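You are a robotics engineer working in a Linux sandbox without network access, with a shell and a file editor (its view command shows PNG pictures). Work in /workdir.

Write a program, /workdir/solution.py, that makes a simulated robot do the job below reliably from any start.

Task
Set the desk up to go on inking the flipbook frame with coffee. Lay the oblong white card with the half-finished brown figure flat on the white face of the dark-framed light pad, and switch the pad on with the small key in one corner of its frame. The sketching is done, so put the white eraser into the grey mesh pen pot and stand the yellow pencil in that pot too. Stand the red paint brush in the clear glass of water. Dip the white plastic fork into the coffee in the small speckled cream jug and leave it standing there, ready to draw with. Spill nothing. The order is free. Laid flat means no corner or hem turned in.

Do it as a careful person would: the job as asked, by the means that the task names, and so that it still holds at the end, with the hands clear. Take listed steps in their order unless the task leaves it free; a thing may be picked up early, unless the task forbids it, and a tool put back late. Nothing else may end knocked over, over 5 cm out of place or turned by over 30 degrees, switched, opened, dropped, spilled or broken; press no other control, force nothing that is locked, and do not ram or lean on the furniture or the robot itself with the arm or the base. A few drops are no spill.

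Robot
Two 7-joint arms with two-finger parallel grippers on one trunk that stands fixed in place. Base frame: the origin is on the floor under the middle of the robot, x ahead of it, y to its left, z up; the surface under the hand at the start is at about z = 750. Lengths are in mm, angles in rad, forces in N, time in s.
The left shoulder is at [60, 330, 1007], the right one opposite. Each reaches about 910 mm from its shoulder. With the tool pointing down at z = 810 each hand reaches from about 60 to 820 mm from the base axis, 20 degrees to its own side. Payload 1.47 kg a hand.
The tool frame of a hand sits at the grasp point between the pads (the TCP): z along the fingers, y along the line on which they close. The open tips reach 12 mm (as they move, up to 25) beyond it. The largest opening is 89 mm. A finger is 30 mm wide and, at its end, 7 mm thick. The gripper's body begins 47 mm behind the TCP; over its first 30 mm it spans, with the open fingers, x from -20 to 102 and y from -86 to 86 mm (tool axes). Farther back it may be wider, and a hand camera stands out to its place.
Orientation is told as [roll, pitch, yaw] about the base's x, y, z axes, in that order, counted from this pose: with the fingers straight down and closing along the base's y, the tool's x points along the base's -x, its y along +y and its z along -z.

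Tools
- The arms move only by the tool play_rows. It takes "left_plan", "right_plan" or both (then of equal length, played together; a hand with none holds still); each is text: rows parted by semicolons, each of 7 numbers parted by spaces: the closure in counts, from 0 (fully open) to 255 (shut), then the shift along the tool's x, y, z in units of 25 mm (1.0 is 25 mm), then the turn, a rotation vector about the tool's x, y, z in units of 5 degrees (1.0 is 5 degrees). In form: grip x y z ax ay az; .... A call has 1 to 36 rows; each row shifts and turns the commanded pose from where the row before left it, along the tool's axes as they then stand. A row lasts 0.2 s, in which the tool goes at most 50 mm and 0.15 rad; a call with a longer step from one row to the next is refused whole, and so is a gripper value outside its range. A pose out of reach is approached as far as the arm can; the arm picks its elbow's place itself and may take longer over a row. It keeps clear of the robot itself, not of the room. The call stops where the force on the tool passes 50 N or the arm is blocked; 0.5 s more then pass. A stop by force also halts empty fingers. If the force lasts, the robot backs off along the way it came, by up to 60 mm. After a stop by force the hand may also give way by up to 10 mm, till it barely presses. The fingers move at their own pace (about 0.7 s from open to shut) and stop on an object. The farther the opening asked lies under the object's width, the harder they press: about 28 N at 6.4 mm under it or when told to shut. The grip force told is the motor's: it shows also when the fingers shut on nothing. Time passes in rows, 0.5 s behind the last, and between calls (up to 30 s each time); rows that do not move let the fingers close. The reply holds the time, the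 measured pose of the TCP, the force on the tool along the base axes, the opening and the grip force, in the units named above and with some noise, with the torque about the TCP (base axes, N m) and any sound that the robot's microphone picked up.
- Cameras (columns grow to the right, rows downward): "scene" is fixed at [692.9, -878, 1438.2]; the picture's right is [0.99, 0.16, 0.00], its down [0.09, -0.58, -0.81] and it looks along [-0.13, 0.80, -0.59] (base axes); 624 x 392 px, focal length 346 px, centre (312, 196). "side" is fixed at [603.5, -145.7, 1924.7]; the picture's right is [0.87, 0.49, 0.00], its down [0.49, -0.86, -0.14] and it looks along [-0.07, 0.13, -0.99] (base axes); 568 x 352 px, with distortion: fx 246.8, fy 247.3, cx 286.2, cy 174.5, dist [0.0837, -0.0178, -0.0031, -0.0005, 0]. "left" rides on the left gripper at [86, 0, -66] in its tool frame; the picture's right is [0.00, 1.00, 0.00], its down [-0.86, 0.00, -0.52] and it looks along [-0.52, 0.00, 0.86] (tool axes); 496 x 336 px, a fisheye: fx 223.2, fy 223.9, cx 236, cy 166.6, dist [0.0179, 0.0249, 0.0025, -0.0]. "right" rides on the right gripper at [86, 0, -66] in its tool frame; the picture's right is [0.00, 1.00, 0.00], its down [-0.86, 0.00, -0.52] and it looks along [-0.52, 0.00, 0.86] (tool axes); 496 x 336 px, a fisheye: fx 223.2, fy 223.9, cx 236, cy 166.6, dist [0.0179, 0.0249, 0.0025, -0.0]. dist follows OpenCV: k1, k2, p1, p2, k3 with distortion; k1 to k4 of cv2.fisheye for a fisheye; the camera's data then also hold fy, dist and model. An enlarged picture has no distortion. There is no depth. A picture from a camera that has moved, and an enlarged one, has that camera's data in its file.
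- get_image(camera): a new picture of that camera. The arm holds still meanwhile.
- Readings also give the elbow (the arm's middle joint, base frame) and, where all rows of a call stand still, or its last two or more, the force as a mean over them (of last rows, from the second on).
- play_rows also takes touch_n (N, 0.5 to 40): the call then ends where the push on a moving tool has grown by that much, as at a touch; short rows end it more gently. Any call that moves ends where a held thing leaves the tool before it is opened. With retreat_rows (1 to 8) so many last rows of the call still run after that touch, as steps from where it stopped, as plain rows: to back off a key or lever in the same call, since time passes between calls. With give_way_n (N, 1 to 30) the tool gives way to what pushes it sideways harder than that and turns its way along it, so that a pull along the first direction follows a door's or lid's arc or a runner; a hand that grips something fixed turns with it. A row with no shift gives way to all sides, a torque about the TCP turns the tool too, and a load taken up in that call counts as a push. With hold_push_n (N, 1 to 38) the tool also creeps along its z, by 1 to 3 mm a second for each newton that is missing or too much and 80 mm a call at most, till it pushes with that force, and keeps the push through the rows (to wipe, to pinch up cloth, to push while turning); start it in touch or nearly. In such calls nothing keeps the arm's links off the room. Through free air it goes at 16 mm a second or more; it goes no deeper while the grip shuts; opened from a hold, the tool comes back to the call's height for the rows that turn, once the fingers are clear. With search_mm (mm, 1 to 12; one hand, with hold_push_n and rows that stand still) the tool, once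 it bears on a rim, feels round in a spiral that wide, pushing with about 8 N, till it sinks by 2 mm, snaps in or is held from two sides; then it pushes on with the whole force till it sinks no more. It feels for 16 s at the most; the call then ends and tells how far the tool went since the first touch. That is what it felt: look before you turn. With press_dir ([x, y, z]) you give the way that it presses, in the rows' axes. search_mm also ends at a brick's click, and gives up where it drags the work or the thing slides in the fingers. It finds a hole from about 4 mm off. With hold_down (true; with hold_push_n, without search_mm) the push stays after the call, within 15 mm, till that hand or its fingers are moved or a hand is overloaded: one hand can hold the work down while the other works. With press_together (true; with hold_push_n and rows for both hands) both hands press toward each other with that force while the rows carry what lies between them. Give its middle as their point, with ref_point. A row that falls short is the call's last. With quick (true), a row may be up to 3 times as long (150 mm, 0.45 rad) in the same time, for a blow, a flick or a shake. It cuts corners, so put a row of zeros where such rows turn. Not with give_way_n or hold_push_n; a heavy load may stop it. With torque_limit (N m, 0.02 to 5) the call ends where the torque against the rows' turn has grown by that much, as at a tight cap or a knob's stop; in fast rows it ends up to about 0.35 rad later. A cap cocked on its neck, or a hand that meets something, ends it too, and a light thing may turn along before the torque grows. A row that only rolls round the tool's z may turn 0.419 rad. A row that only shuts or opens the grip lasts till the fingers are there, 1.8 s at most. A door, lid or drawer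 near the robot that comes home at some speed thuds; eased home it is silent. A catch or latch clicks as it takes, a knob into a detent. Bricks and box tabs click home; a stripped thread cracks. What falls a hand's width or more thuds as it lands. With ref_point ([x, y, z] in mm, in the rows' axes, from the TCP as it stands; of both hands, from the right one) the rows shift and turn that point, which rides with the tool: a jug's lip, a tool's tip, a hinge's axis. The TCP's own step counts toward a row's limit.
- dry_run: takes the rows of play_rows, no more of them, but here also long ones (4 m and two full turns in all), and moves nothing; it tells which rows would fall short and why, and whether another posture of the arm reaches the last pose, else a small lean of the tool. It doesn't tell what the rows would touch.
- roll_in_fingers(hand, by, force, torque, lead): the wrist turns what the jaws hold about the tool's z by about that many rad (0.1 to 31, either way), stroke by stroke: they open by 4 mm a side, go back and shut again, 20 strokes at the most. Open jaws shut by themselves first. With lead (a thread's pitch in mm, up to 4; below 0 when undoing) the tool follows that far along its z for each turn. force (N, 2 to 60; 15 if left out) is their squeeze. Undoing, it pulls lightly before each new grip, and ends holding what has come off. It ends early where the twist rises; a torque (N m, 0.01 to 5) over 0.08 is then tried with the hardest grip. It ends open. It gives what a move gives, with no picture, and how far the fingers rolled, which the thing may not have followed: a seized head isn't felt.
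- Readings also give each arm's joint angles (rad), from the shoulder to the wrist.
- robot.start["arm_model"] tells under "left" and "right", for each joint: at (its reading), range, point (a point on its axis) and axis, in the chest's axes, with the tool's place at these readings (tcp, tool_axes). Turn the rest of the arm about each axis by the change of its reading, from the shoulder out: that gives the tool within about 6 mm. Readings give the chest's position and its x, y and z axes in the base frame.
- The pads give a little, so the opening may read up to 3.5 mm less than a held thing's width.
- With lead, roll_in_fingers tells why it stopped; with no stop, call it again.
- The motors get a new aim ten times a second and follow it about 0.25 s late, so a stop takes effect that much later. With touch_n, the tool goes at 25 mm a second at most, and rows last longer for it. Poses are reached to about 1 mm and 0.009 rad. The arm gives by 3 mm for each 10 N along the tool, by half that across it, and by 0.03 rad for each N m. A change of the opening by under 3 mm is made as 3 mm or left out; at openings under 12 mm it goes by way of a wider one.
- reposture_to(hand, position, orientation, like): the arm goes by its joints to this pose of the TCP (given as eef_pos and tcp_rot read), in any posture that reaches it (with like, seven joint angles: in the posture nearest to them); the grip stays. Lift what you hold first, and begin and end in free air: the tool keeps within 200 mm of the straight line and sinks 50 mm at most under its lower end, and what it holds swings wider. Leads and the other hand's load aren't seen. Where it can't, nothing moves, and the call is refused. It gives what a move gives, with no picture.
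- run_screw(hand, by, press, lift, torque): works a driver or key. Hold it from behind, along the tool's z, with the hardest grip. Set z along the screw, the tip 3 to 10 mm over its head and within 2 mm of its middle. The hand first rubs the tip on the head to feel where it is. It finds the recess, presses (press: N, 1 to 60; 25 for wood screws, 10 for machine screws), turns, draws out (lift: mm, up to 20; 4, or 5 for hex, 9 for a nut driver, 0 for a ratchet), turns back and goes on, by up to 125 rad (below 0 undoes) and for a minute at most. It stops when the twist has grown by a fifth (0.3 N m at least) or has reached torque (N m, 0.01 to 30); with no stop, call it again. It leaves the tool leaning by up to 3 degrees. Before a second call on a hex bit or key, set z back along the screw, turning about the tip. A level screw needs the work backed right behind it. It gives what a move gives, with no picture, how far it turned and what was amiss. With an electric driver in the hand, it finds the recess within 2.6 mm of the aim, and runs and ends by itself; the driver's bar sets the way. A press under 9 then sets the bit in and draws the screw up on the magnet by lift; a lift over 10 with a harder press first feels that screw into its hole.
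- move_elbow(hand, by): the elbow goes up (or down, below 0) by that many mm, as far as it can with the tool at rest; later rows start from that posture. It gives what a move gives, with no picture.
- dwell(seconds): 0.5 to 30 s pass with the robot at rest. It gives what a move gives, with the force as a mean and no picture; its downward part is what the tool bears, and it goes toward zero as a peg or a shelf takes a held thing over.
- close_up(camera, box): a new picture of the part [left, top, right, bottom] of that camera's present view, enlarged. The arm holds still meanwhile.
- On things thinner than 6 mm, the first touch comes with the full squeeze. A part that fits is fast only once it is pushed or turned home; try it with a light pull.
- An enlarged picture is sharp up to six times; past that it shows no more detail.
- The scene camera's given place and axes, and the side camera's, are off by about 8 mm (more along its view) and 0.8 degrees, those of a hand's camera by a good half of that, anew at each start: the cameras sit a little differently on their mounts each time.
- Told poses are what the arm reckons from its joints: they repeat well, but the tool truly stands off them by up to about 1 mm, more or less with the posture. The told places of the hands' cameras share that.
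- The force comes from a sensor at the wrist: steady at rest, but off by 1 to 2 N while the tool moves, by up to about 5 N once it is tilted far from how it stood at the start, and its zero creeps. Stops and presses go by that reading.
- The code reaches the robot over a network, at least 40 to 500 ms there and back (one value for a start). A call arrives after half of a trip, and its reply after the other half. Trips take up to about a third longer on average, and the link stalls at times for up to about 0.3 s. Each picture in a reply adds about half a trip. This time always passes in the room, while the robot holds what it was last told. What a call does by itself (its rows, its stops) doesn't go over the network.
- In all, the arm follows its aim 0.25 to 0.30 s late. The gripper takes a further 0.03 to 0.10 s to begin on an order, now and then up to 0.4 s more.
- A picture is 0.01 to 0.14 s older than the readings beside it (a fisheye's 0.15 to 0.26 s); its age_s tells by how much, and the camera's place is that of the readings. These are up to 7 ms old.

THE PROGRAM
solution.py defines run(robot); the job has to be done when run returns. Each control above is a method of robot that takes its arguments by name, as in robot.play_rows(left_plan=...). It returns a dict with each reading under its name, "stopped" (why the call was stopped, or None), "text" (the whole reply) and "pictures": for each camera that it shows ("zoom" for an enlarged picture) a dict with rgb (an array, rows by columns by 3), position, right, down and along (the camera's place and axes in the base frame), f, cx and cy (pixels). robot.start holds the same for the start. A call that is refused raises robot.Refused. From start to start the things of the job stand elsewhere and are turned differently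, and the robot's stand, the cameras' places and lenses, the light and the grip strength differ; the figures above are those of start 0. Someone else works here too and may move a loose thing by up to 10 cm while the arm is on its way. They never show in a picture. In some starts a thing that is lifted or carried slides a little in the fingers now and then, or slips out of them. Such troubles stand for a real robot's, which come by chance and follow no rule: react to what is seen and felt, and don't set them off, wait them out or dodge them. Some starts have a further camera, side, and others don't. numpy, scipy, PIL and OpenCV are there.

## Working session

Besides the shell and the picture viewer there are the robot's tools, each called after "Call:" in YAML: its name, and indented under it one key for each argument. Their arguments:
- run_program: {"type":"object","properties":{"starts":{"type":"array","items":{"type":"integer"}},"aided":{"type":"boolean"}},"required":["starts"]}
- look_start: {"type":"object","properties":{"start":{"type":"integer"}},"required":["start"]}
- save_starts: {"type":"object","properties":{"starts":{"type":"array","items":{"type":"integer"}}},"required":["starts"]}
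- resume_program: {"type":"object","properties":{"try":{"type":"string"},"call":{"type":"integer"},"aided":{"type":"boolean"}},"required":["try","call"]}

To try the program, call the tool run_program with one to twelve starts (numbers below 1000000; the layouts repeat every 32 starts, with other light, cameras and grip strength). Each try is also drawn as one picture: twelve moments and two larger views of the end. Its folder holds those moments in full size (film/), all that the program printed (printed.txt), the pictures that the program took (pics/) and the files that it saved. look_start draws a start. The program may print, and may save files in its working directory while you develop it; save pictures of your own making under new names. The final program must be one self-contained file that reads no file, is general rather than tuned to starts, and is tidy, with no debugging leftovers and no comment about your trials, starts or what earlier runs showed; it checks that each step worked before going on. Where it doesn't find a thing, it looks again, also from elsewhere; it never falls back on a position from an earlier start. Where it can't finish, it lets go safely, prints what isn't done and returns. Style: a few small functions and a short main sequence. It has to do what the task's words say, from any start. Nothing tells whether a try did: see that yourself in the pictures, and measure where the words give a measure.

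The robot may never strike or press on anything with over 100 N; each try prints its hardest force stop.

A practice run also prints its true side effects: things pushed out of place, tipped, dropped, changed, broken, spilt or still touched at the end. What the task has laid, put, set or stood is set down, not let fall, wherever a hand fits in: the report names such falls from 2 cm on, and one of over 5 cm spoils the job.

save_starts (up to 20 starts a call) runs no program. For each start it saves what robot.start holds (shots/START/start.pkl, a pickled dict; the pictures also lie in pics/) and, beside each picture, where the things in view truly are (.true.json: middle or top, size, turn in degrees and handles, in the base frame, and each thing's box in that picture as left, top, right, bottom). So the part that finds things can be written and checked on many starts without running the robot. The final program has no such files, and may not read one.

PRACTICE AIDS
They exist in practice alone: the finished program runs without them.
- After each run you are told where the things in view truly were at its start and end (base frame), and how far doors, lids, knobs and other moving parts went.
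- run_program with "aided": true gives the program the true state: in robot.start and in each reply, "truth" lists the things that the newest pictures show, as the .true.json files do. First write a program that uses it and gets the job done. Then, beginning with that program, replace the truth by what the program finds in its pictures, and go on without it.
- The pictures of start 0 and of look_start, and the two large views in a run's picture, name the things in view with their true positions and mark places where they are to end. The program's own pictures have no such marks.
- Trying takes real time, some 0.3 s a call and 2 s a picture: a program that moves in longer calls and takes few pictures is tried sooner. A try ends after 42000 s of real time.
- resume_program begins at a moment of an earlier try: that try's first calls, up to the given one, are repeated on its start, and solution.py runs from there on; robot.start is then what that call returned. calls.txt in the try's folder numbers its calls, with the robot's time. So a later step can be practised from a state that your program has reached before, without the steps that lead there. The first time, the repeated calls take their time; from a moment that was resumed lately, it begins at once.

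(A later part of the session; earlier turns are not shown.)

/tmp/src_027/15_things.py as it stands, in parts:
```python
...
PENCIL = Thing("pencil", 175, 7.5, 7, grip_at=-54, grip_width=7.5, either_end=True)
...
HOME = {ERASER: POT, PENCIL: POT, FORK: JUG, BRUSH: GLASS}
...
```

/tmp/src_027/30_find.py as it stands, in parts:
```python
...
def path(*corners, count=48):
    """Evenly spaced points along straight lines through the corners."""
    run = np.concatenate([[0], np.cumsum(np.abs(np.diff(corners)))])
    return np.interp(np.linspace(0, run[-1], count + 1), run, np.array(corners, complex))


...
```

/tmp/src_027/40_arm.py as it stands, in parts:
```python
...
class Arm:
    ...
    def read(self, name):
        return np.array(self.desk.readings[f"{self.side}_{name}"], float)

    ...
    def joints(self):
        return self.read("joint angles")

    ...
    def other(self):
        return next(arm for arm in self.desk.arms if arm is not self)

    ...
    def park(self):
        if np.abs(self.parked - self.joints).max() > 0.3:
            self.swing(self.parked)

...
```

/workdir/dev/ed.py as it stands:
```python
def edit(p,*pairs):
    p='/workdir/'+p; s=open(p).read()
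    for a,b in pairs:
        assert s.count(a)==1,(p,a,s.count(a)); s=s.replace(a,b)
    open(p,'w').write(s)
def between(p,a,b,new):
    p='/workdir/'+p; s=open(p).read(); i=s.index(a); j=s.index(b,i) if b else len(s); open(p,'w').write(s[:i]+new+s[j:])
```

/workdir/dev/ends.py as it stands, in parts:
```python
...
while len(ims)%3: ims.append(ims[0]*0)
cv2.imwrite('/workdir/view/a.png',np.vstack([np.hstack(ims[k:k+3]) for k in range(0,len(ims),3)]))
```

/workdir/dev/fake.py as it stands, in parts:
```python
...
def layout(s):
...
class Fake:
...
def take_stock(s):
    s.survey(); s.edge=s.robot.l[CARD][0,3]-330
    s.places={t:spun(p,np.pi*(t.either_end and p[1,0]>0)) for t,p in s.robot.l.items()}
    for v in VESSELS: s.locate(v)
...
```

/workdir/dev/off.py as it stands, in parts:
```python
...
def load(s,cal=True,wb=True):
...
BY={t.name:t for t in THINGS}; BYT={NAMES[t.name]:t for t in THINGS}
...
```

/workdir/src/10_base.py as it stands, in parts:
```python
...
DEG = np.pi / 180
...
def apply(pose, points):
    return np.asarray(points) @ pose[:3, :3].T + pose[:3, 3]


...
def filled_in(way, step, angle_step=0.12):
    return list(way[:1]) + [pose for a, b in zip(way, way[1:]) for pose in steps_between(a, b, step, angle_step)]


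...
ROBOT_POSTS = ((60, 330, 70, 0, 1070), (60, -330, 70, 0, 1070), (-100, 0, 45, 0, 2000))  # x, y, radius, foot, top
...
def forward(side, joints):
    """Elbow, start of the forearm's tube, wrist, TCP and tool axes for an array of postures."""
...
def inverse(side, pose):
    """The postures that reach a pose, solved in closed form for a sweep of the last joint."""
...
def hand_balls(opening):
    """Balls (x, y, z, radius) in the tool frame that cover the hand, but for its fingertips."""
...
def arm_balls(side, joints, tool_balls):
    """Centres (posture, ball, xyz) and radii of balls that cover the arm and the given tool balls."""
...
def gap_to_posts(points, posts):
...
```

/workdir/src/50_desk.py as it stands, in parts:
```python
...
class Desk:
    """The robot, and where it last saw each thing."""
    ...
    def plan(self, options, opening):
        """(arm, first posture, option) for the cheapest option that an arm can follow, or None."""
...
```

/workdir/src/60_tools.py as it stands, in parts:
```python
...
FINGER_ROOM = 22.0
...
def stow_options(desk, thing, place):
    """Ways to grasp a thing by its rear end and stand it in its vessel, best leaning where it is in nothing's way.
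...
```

```bash
cd /workdir && cp solution.py /tmp/sol_028.py && cat > dev/pics.py <<'E'
# usage: pics.py run first last [width] : sheet of the pictures that a run took
import sys,glob,cv2,numpy as np
r,a,b=sys.argv[1],int(sys.argv[2]),int(sys.argv[3]); w=int(sys.argv[4]) if len(sys.argv)>4 else 300
F=[f for f in sorted(glob.glob(f'/workdir/runs/{r}/pics/*.png')) if a<=int(f.split('/')[-1][:3])<=b]
ims=[]
for f in F:
    im=cv2.imread(f); s=w/max(im.shape[:2]); im=cv2.resize(im,None,fx=s,fy=s,interpolation=cv2.INTER_AREA); c=np.zeros((w,w,3),np.uint8); c[:im.shape[0],:im.shape[1]]=im
    cv2.putText(c,f.split('/')[-1][:-4],(3,14),0,.5,(0,255,0),1); ims.append(c)
n=1800//w
while len(ims)%n: ims.append(ims[0]*0)
cv2.imwrite('/workdir/view/a.png',np.vstack([np.hstack(ims[k:k+n]) for k in range(0,len(ims),n)]))
E
ls runs/028_start31/pics/*.png | xargs -n1 basename | tr '\n' ' '; echo; grep -n -E "dry_run" runs/028_start31/calls.txt | awk '{print $1}' | cut -d: -f1 | tr '\n' ' '; python dev/pics.py 028_start31 18 41
```

```text
000_left.png 000_right.png 000_scene.png 000_side.png 002_left.png 004_right.png 009_left.png 013_left.png 016_left.png 020_left.png 025_right.png 028_right.png 032_right.png 036_right.png 041_zoom.png 046_zoom.png 050_zoom.png 055_zoom.png 068_zoom.png 072_zoom.png 075_zoom.png 086_right.png 103_right.png 112_zoom.png 115_zoom.png 119_zoom.png 123_left.png 141_zoom.png 145_zoom.png 148_zoom.png 176_zoom.png 180_zoom.png 206_zoom.png 209_zoom.png 231_left.png 236_zoom.png 239_zoom.png 259_zoom.png 266_zoom.png 275_right.png 290_right.png 296_right.png 303_zoom.png 306_zoom.png 312_zoom.png 316_right.png 336_zoom.png 339_zoom.png 345_right.png 358_right.png 363_right.png 373_zoom.png 377_zoom.png 380_zoom.png 384_left.png 395_zoom.png 401_left.png 414_zoom.png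 419_left.png 427_zoom.png 430_zoom.png 433_zoom.png 437_zoom.png 440_zoom.png 445_zoom.png 448_zoom.png 471_zoom.png 474_zoom.png 495_left.png 508_left.png 513_left.png 521_zoom.png 524_zoom.png 527_zoom.png 
47 68 100 132 134 138 142 159 161 165 169 186 188 190 197 213 215 217 221 238 276 304 341 355 373 410 412 414 418 435 437 439 446 
```

```bash
cd /workdir && python dev/pics.py 028_start31 112 266
```

```text
(no output)
```

View /workdir/view/a.png

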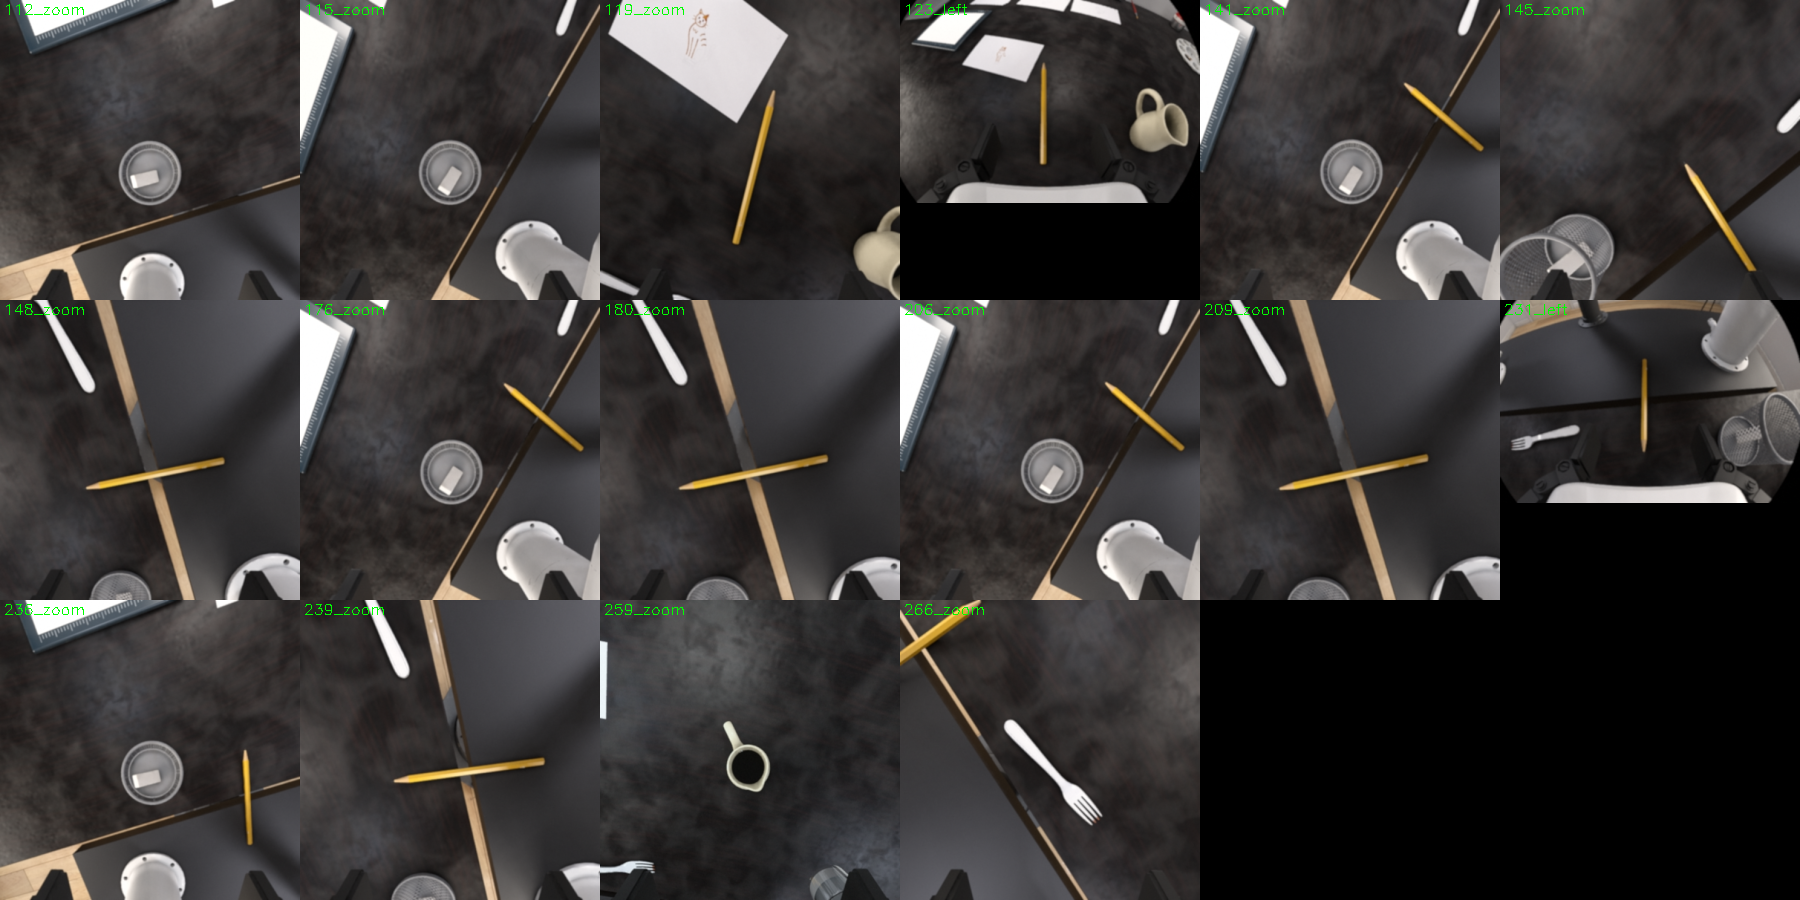

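```bash
cd /workdir && cat > solution.py <<'E'
def run(robot):
    print(robot.start["text"][:900])
E
for r in 28 30; do ls runs/028_start$r/pics/*.png | xargs -n1 basename | tail -22 | tr '\n' ' '; echo; done
```

```text
201_zoom.png 205_right.png 218_right.png 224_right.png 231_zoom.png 235_zoom.png 238_zoom.png 242_left.png 251_zoom.png 258_left.png 273_zoom.png 277_left.png 285_zoom.png 289_left.png 298_zoom.png 301_zoom.png 304_zoom.png 310_zoom.png 314_zoom.png 317_zoom.png 320_zoom.png 323_zoom.png 
302_right.png 312_zoom.png 316_zoom.png 319_zoom.png 324_left.png 332_zoom.png 340_left.png 356_zoom.png 359_zoom.png 363_left.png 372_zoom.png 376_left.png 384_zoom.png 388_left.png 397_zoom.png 400_zoom.png 403_zoom.png 407_zoom.png 410_zoom.png 415_zoom.png 418_zoom.png 421_zoom.png 
```

Call:
resume_program:
  try: "028_start31"
  call: 132

```text
start 31: the program ran to its end; ended at 233 s after 0 calls; force stops 0; side effects: pencil yellow is still touched; picture: runs/029_start31/film.png
truly, at the start (base frame, mm): half-inked card middle [510.0, 30.0, 750.0], its own corners [[462.0, 106.0, 750.0], [462.0, -46.0, 750.0], [558.0, -46.0, 750.0], [558.0, 106.0, 750.0]], 100% lying open; light pad face top [575.0, 270.0, 759.0], turned -90.0 degrees; eraser middle [336.0, -174.0, 755.0], turned 53.0 degrees; pen pot middle [262.0, 269.0, 799.0], turned 32.0 degrees; pencil middle [429.0, -90.0, 754.0], turned -161.0 degrees; paint brush middle [913.0, -289.0, 753.0], turned -1.0 degrees; rinsing glass middle [263.0, -434.0, 796.0], turned -77.0 degrees; stained plastic fork middle [228.0, -62.0, 756.0], turned 102.0 degrees; small coffee jug middle [442.0, -254.0, 790.0], turned 37.0 degrees; light pad middle [575.0, 270.0, 754.0], turned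 -90.0 degrees
truly, at the end (base frame, mm): half-inked card middle [510.0, 30.0, 750.0], its own corners [[462.0, 106.0, 750.0], [462.0, -46.0, 750.0], [558.0, -46.0, 750.0], [558.0, 106.0, 750.0]], 100% lying open; light pad face top [575.0, 270.0, 759.0], turned -90.0 degrees; eraser middle [257.0, 280.0, 775.0], turned 85.0 degrees; pen pot middle [262.0, 269.0, 799.0], turned 32.0 degrees; pencil middle [170.0, 121.0, 753.0], turned 174.0 degrees; paint brush middle [913.0, -289.0, 753.0], turned -1.0 degrees; rinsing glass middle [263.0, -434.0, 796.0], turned -77.0 degrees; stained plastic fork middle [228.0, -62.0, 756.0], turned 102.0 degrees; small coffee jug middle [442.0, -254.0, 790.0], turned 37.0 degrees; lens flap middle [717.0, 550.0, 1081.0], turned to 0.0 degrees (shut 0.0, open 150.0); camera power dial middle [722.0, 578.0, 1165.0], turned to 0.0 degrees (shut 0.0, open 60.0); light pad middle [575.0, 270.0, 754.0], turned -90.0 degrees; camera carriage middle [758.0, 549.0, 1131.0], slid to -0.1 (shut -160.0, open 40.0)
truly, parts that move: lens flap turns from 0 (shut) to 150 (open) degrees: 0 at the start, 0 to 0 on the way, 0 at the end; camera carriage slides from -160 (shut) to 40 (open) mm: -0.1 at the start, -0.1 to -0.1 on the way, -0.1 at the end; camera power dial turns from 0 (shut) to 60 (open) degrees: 0 at the start, 0 to 0 on the way, 0 at the end; key lamp switch turns from -8 (shut) to 8 (open) degrees: 8 at the start, 8 to 8 on the way, 8 at the end; desk fan vanes turns from 0 (shut) to 180 (open) degrees: 0 at the start, 0 to 0 on the way, 0 at the end; green clip tab turns from 0 (shut) to 32 (open) degrees: -0 at the start, -0 to -0 on the way, -0 at the end; fill lamp switch turns from -8 (shut) to 8 (open) degrees: 8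 at the start, 8 to 8 on the way, 8 at the end
right hand would fall short: row 7, 8, 9, 10, 11, 12 (row 7: the arm would meet the other arm; short by 21.0 mm and 0.0 rad; another posture of the arm reaches the last pose)
```

```bash
cd /workdir && cp /tmp/sol_028.py solution.py && wc -l solution.py && python dev/pics.py 028_start28 251 298 && cp view/a.png /tmp/a1.png && python dev/pics.py 028_start30 332 397 && python -c "
import cv2,numpy as np
cv2.imwrite('view/a.png',np.vstack([cv2.imread('/tmp/a1.png'),cv2.imread('view/a.png')]))"; cat dev/fake.py; cat dev/off.py
```

```text
1471 solution.py
exec(open('/workdir/dev/off.py').read())
import json,os
KNOWN={20:[(660,30),(532,66,127),(425,538,0),(390,-30,-118),(918,-279,26),(739,-390,0),(580,-83,87),(762,-103,34)],
21:[(710,-20),(633,123,160),(565,297,0),(591,193,-177),(692,-211,86),(558,-551,0),(477,-289,-112),(933,-326,88)],
22:[(510,-70),(269,84,12),(413,359,0),(439,26,114),(853,-416,63),(370,-309,0),(591,-95,27),(557,-286,132)],
23:[(610,-20),(335,-18,110),(645,414,0),(437,90,99),(776,-337,-112),(493,-416,0),(477,-113,98),(650,-177,160)],
24:[(610,-20),(414,6,27),(500,274,0),(554,-202,-117),(608,-326,2),(626,-505,0),(340,-309,-138),(692,-200,-83)],
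}
def layout(s):
    if s in KNOWN:
        c,*rest=KNOWN[s]; l={CARD:flat_pose(c,-np.pi/2),PAD:flat_pose(np.add(c,(65,240)),-np.pi/2)}
        for t,(x,y,a) in zip((ERASER,POT,PENCIL,BRUSH,GLASS,FORK,JUG),rest): l[t]=true_pose(t,{NAMES[t.name]:dict(centre=(x,y,0),yaw=a)})
        return l
    if s>=100: return random_layout(s)
    T={}
    for f in glob.glob(f'/workdir/shots/{s}/**/*.true.json',recursive=True):
        for t in json.load(open(f))['things']: T[t['name']]=t
    return {th:true_pose(th,T) for th in THINGS if NAMES[th.name] in T}
def random_layout(s):
    r=np.random.default_rng(s); c=np.array([r.choice([510,560,610,660,660,710]),r.choice([-70,-20,-20,30])])
    l={CARD:flat_pose(c,-np.pi/2),PAD:flat_pose(c+(65,240),-np.pi/2)}
    R={POT:(-160,350),GLASS:(-130,-400),JUG:(80,-175),ERASER:(-175,20),PENCIL:(-130,35),FORK:(-120,-160),BRUSH:(90,-340)}
    for t,m in R.items():
        while 1:
            p=flat_pose(c+m+r.choice([180,230,310])*np.sqrt(r.random())*heading(r.uniform(0,6.283))[:2],r.uniform(-np.pi,np.pi)); pts=apply(p,t.outline)
            if min(np.linalg.norm((p[:3,3]-S)[:2]) for S in SHOULDER.values())>880 or pts[:,0].min()<c[0]-325: continue
            if pts[:,0].max()>c[0]+190 and pts[:,1].max()>c[1]-250: continue
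            if min(o.distance_to(apply(np.linalg.inv(q),pts)).min()-(-20 if o is CARD else 10 if o is PAD else 5 if o is JUG else 22) for o,q in l.items() if t.mouth or o is not CARD)>0: break
        l[t]=p
    return l
class Fake:
    class Refused(Exception): pass
    def __init__(s,l):
        s.start=pickle.load(open('/workdir/shots/0/start.pkl','rb')); s.l=l; s.q={h:np.array(s.start[h+'_joint angles']) for h in SHOULDER}; s.n=0; s.lit=False; s.home=set(); s.ev=[]
        s.w={h:89 for h in SHOULDER}; s.held=8; s.T={h:pose_of(*forward(h,s.q[h])[:2:-1]) for h in SHOULDER}; s.travel=0
    def reply(s,text=''):
        s.n+=1; r=dict(stopped=None,text=text)
        for h,T in s.T.items():
            r.update({h+'_joint angles':s.q[h],h+'_eef_pos':T[:3,3],h+'_tcp_rot':Rotation.from_matrix(T[:3,:3]@turn(1,np.pi)).as_euler('xyz'),h+'_grip_width':s.w[h]})
        return r
    def dwell(s,seconds): return s.reply()
    def reposture_to(s,hand,position,orientation,like):
        s.travel+=np.abs(s.q[hand]-like).max(); s.q[hand]=np.array(like); s.T[hand]=pose_of(*forward(hand,s.q[hand])[:2:-1]); return s.reply()
    def dry_run(s,**k): return s.reply('every row is in reach')
    def play_rows(s,left_plan=None,right_plan=None,**k):
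        h='left' if left_plan else 'right'
        for row in (left_plan or right_plan).split(';'):
            v=np.array(row.split(),float); s.T[h]=s.T[h]@pose_of(Rotation.from_rotvec(v[4:]*5*DEG).as_matrix(),v[1:4]*25); s.w[h]=max(89*(1-v[0]/255),s.held)
            J=inverse(h,s.T[h])
            if len(J): s.q[h]=J[np.linalg.norm(J-s.q[h],axis=1).argmin()]
        return s.reply()
def world(d): return d.robot
Desk.look=lambda s,arm,box=None: s
Desk.spot=lambda s,t,v,trust=0: s.places[t]
Desk.confirm=lambda s,t,a: (setattr(s.robot,'held',t.grip_width or (s.robot.held if t.mouth else 1)),s.places[t])[1]
Arm.settle=lambda s,d: None
def take_stock(s):
    s.survey(); s.edge=s.robot.l[CARD][0,3]-330
    s.places={t:spun(p,np.pi*(t.either_end and p[1,0]>0)) for t,p in s.robot.l.items()}
    for v in VESSELS: s.locate(v)
Desk.take_stock=take_stock
def shows_pad_lit(d,p,c): return d.robot.lit
def is_home(d,t):
    d.locate(HOME[t]); d.tops[t]=getattr(d.robot,t.name,None); return t in d.robot.home
hook(globals(),'stand_in',lambda r,d,a,t,g,yaw:setattr(d.robot,t.name,-heading(yaw)*{BRUSH:67,FORK:38,PENCIL:56}[t]))
hook(globals(),'press_key',lambda r,d,f:setattr(d.robot,'lit',True)); hook(globals(),'carry_home',lambda r,d,t:d.robot.home.add(t))
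EV=[]
def attempt(desk,step,*t):
    try: return step(desk,*t)
    except Failed as e: return str(e)
for n in ('bring_within_reach','lift_off_card','rake_options'): hook(globals(),n,None,lambda d,t,n=n:EV.append(n[:5]+' '+t.name))
def note(*a):
    if a[0]=='FAILED': EV.append('F:'+str([x for x,_ in stack()][:4])+a[2][:30])
def trial(s):
    EV.clear(); free_postures.cache_clear(); r=Fake(layout(s)); t=time.time(); _run(r)
    ev=[f'{e} x{EV.count(e)}' for e in dict.fromkeys(EV)]
    print(s,r.l[CARD][:2,3],'calls',r.n,'rad',round(r.travel),'cpu',round(time.time()-t),ev,flush=True)
if __name__=='__main__':
    for s in eval("np.r_["+sys.argv[1]+"]"): trial(int(s))
import pickle,glob,time,sys,types
src=''.join(open(f).read() for f in sorted(glob.glob('/workdir/src/*.py')))+open('/workdir/dev/log.py').read()
exec(src)
class FA:
    def __init__(s): s.camera_error=np.eye(4); s.w=89; s.camera_gain=np.ones(3)
    def read(s,n): return s.w
STARTS=sorted(int(f.split('/')[-1][:-4]) for f in glob.glob('/workdir/data/[0-9]*.pkl'))
def load(s,cal=True,wb=True):
    old=isinstance(s,int)
    D=pickle.load(open(f'/workdir/data/{s}.pkl' if old else f'/workdir/runs/{s}/data.pkl','rb'));A={'left':FA(),'right':FA()}
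    for d in D: A[d['side']].w=d.get('opening',89); d['view']=View(d['pic'],A[d['side']])
    if cal:
        C=pickle.load(open('/workdir/data/cal.pkl','rb')); n=s if old else int(s.split('start')[1])
        for h in A:
            own=[d['cal'] for d in D if d['side']==h and 'cal' in d and np.abs(d['cal']-np.eye(4)).max()>0]
            A[h].camera_error=own[-1] if own else C.get((n,h),np.eye(4))
    for h in A:
        vs=[d['view'] for d in D if d['side']==h and (d['tag']=='survey' or 'survey' in [t[0] for t in d['tag']])][:4]
        if vs and wb: A[h].camera_gain=white_balance(vs)
    return D,A
def sheet(ims,n,name='a'):
    ims=list(ims)
    while len(ims)%n: ims.append(ims[0]*0)
    cv2.imwrite(f'/workdir/view/{name}.png',np.clip(np.vstack([np.hstack(ims[k:k+n]) for k in range(0,len(ims),n)]),0,255)[...,::-1].astype(np.uint8))
BY={t.name:t for t in THINGS}; BYT={NAMES[t.name]:t for t in THINGS}
QUIET[0]=True
```

View /workdir/view/a.png

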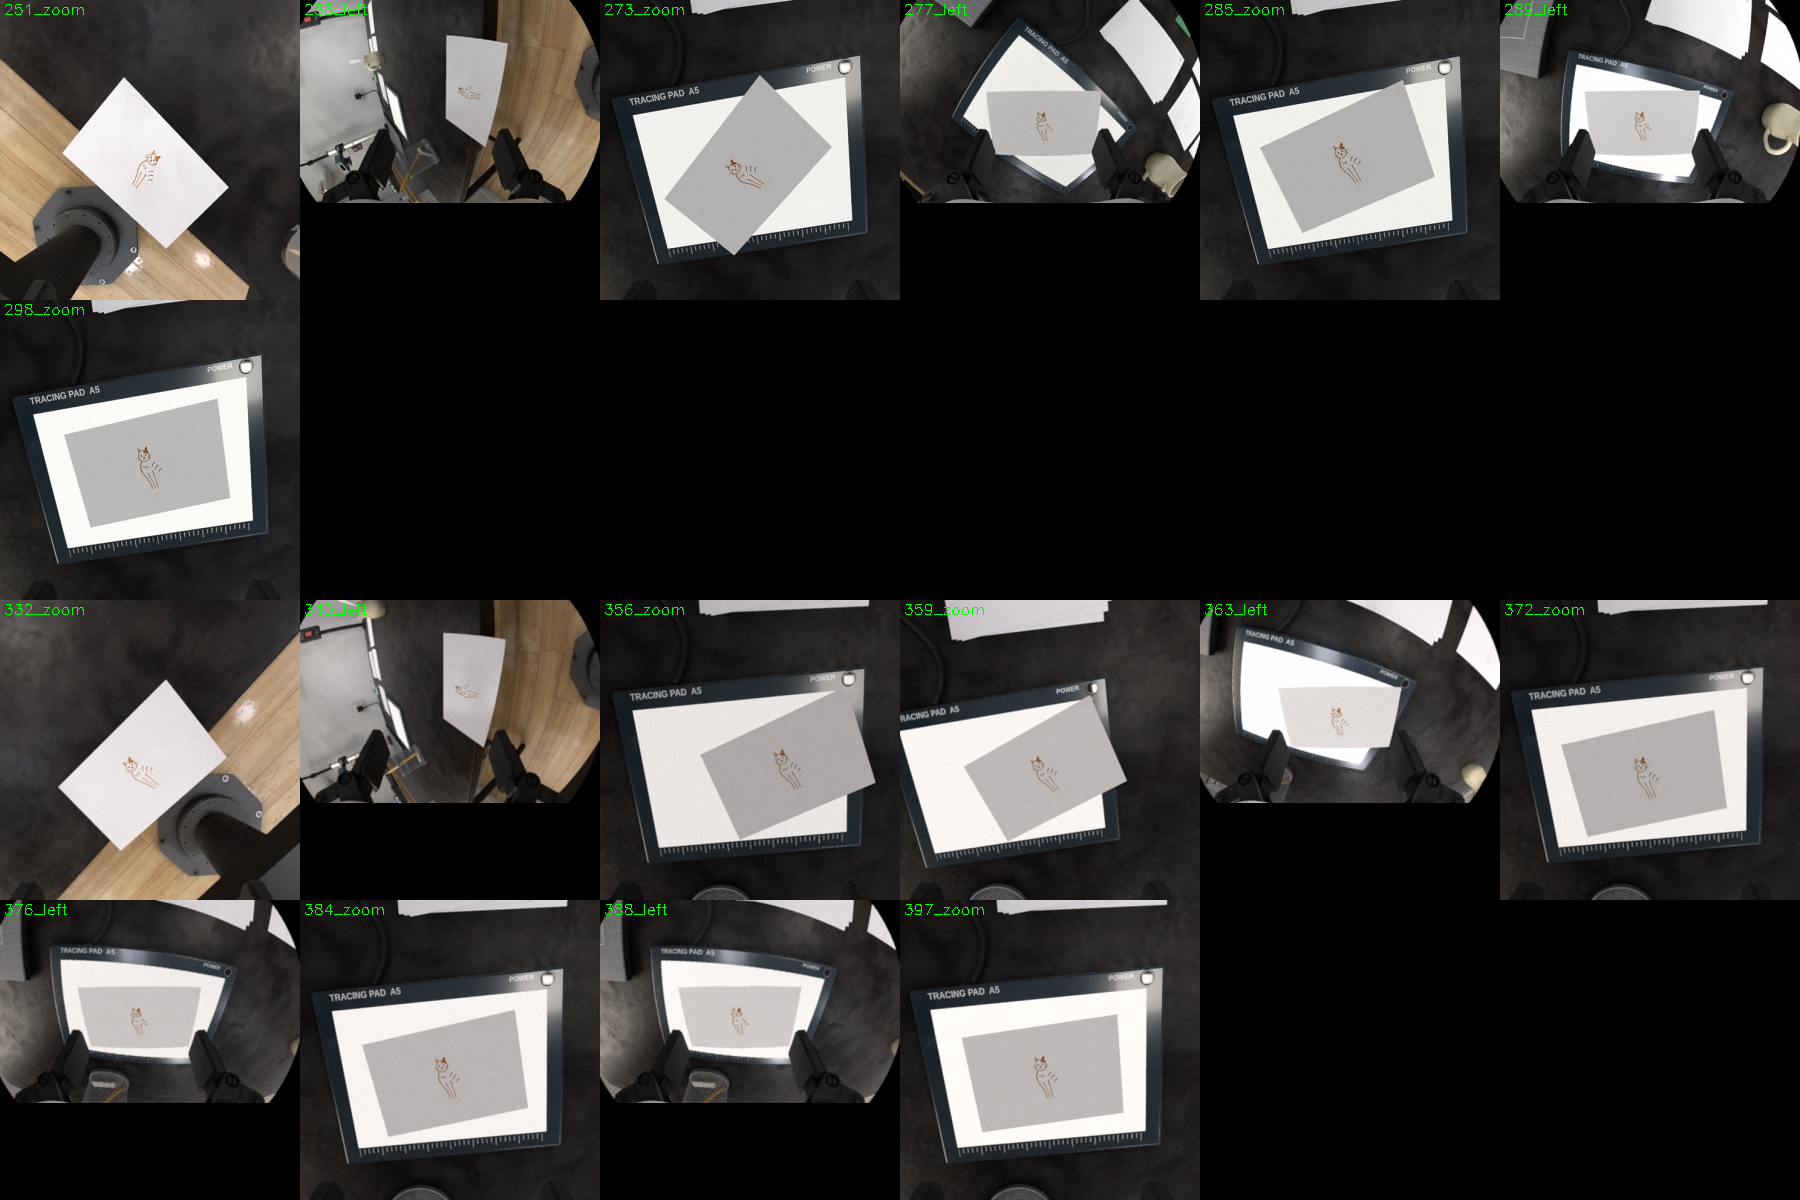

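```bash
cd /workdir && python - <<'E'
exec(open('/workdir/dev/ed.py').read())
edit('dev/fake.py',("""(692,-200,-83)],
}""","""(692,-200,-83)],
25:[(660,30),(462,-118,-150),(543,239,0),(455,19,78),(669,-372,-36),(512,-515,0),(714,39,-20),(777,-124,63)],
26:[(660,-20),(566,-120,-174),(637,433,0),(445,22,-23),(669,-411,50),(438,-174,0),(476,-376,-54),(732,-162,-152)],
27:[(660,30),(450,-54,-160),(398,271,0),(528,110,-38),(700,-325,26),(569,-73,0),(391,-200,-168),(803,-121,47)],
28:[(710,-20),(445,123,-92),(519,221,0),(668,-208,-80),(844,-309,-139),(460,-214,0),(458,-342,-121),(833,-5,146)],
29:[(660,30),(356,-4,-27),(590,123,0),(434,201,-19),(727,-292,24),(445,-451,0),(768,80,55),(771,-38,1)],
30:[(660,30),(492,45,-36),(563,315,0),(779,-28,-50),(727,-400,49),(523,-397,0),(789,-201,-42),(662,-190,-119)],
31:[(510,30),(336,-174,53),(262,269,0),(429,-90,-161),(913,-289,-1),(263,-434,0),(228,-62,102),(442,-254,37)],
32:[(510,30),(336,-174,53),(262,269,0),(170,121,174),(913,-289,-1),(263,-434,0),(228,-62,102),(442,-254,37)],
}"""))
E
cat > dev/t_31.py <<'E'
__name__='x'; exec(open('/workdir/dev/fake.py').read())
r=Fake(layout(32)); d=Desk(r); d.take_stock()
for a in d.arms: a.park(); print(a.side,[p.round() for p in forward(a.side,a.joints)[:4]])
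options=stow_options(d,PENCIL,d.places[PENCIL]); op=PENCIL.grip_width+FINGER_ROOM
for k in range(8):
    arm,q,o=d.plan(options,op); options.remove(o); A=[];B=[]
    for pose in filled_in(o.way,40,.2):
        J=inverse(arm.side,pose); q=J[np.linalg.norm(J-q,axis=1).argmin()]
        c,rad=arm_balls(arm.side,q[None],hand_balls(89)); oc,orad=arm_balls(arm.other.side,arm.other.joints[None],hand_balls(89))
        g=cdist(c[0],oc[0])-orad-rad[:,None]; A.append((g.min().round(),*map(int,np.unravel_index(g.argmin(),g.shape))))
        g=(gap_to_posts(c[0],ROBOT_POSTS)-rad)[1:]; B.append((g.min().round(),int(g.argmin()+1)))
    print(arm.side,round(o.penalty,2),'yaw',round(o.detail[1]/DEG),'tool',o.way[1][:3,3],o.way[1][:3,2],'other',min(A),'posts',min(B))
E
python dev/t_31.py; grep -h "dry_run" runs/02[5-7]*/notes.txt | cut -c1-170 | head -20
```

```text
left [array([ -41.,  261., 1278.]), array([   4.,  292., 1354.]), array([ 244.,  456., 1346.]), array([ 353.,  531., 1124.])]
right [array([ -41., -261., 1278.]), array([   4., -292., 1354.]), array([ 244., -456., 1346.]), array([ 353., -531., 1124.])]
right 0.35 yaw 180 tool [235.5 114.1 776.6] [-0.8  0.1 -0.6] other (np.float64(18.0), 6, 0) posts (np.float64(9.0), 19)
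right 0.75 yaw 180 tool [235.5 114.1 776.6] [-0.8  0.1 -0.6] other (np.float64(22.0), 23, 0) posts (np.float64(9.0), 19)
right 0.51 yaw 150 tool [235.5 114.1 776.6] [-0.8  0.1 -0.6] other (np.float64(-2.0), 6, 0) posts (np.float64(5.0), 19)
right 1.08 yaw 180 tool [235.5 114.1 776.6] [-0.8  0.1 -0.6] other (np.float64(20.0), 6, 0) posts (np.float64(9.0), 19)
left 1.14 yaw 270 tool [235.5 114.1 776.6] [-0.8  0.1 -0.6] other (np.float64(224.0), 5, 1) posts (np.float64(14.0), 6)
right 1.69 yaw 210 tool [229.3 114.8 778.6] [-0.7  0.1 -0.7] other (np.float64(32.0), 23, 0) posts (np.float64(36.0), 22)
right 0.91 yaw 150 tool [235.5 114.1 776.6] [-0.8  0.1 -0.6] other (np.float64(-4.0), 6, 0) posts (np.float64(5.0), 19)
left 0.88 yaw 240 tool [235.5 114.1 776.6] [-0.8  0.1 -0.6] other (np.float64(235.0), 6, 1) posts (np.float64(5.0), 6)
[520s c279 #47] dry_run left hand would fall short: row 4, 5 (row 4: the arm would meet the robot's body; short by 17.0 mm and 0.0 rad; another 
```

```bash
cd /workdir && cat > dev/t_fall.py <<'E'
exec(open('/workdir/dev/off.py').read())
import os,re
for r in sorted(os.listdir('runs')):
    if r[:3]<'014' or not os.path.exists(f'runs/{r}/notes.txt') or not os.path.exists(f'runs/{r}/data.pkl'): continue
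    L=open(f'runs/{r}/notes.txt').read().split('\n'); D=None
    for k,l in enumerate(L):
        if 'FAILED' in l and re.search('left the|slip|not in the fingers',l):
            D=D or pickle.load(open(f'runs/{r}/data.pkl','rb')); i=int(re.search(r'#(\d+)',l)[1])
            pl=[x for x in L[:k] if 'PLAN' in x]
            if not pl or i+1>=len(D): continue
            m=re.search(r"PLAN \('(\w+)', '?(\w+)",pl[-1]); name=m[2]
            if name not in D[i+1]['places']: print(r,m[1],name,l[:90]); continue
            g=D[i+1]['places'][name]; nxt=[x for x in L[k:] if 'PLAN' in x and name in x]
            if not nxt: print(r,name,'no replan'); continue
            j=int(re.search(r'#(\d+)',nxt[0])[1]); f=D[min(j+1,len(D)-1)]['places'][name]; s=D[i]['places'][name]; v=D[i]['places'][HOME[BY[name]].name]
            print(r[:3],r[9:],name,'landed, in release frame',apply(np.linalg.inv(g),f[:3,3])[:2].round(),'from start',np.linalg.norm((f-s)[:2,3]).round(),'to vessel',np.linalg.norm((f-v)[:2,3]).round(),'to edge',round(f[0,3]-D[i]['edge']))
E
python dev/t_fall.py
```

```text
014 15 pencil landed, in release frame [-66.   2.] from start 266.0 to vessel 95.0 to edge 284
017 13 brush landed, in release frame [-61.  60.] from start 85.0 to vessel 384.0 to edge 422
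017 18 fork landed, in release frame [6. 1.] from start 6.0 to vessel 295.0 to edge 190
025 42 pencil landed, in release frame [-72.  -1.] from start 196.0 to vessel 192.0 to edge 65
025 42 pencil landed, in release frame [-26.   5.] from start 36.0 to vessel 226.0 to edge 69
026 22 pencil landed, in release frame [12. 19.] from start 57.0 to vessel 274.0 to edge 255
026 23 eraser landed, in release frame [-109.  155.] from start 140.0 to vessel 401.0 to edge 171
027 45 pencil landed, in release frame [-169.    9.] from start 136.0 to vessel 249.0 to edge 18
027_start50 eraser no replan
027 53 fork landed, in release frame [ 9. 52.] from start 52.0 to vessel 507.0 to edge 52
027 54 fork landed, in release frame [ 5. 20.] from start 26.0 to vessel 207.0 to edge 435
027 54 brush landed, in release frame [15. 19.] from start 24.0 to vessel 267.0 to edge 380
027_start78 pencil no replan
```

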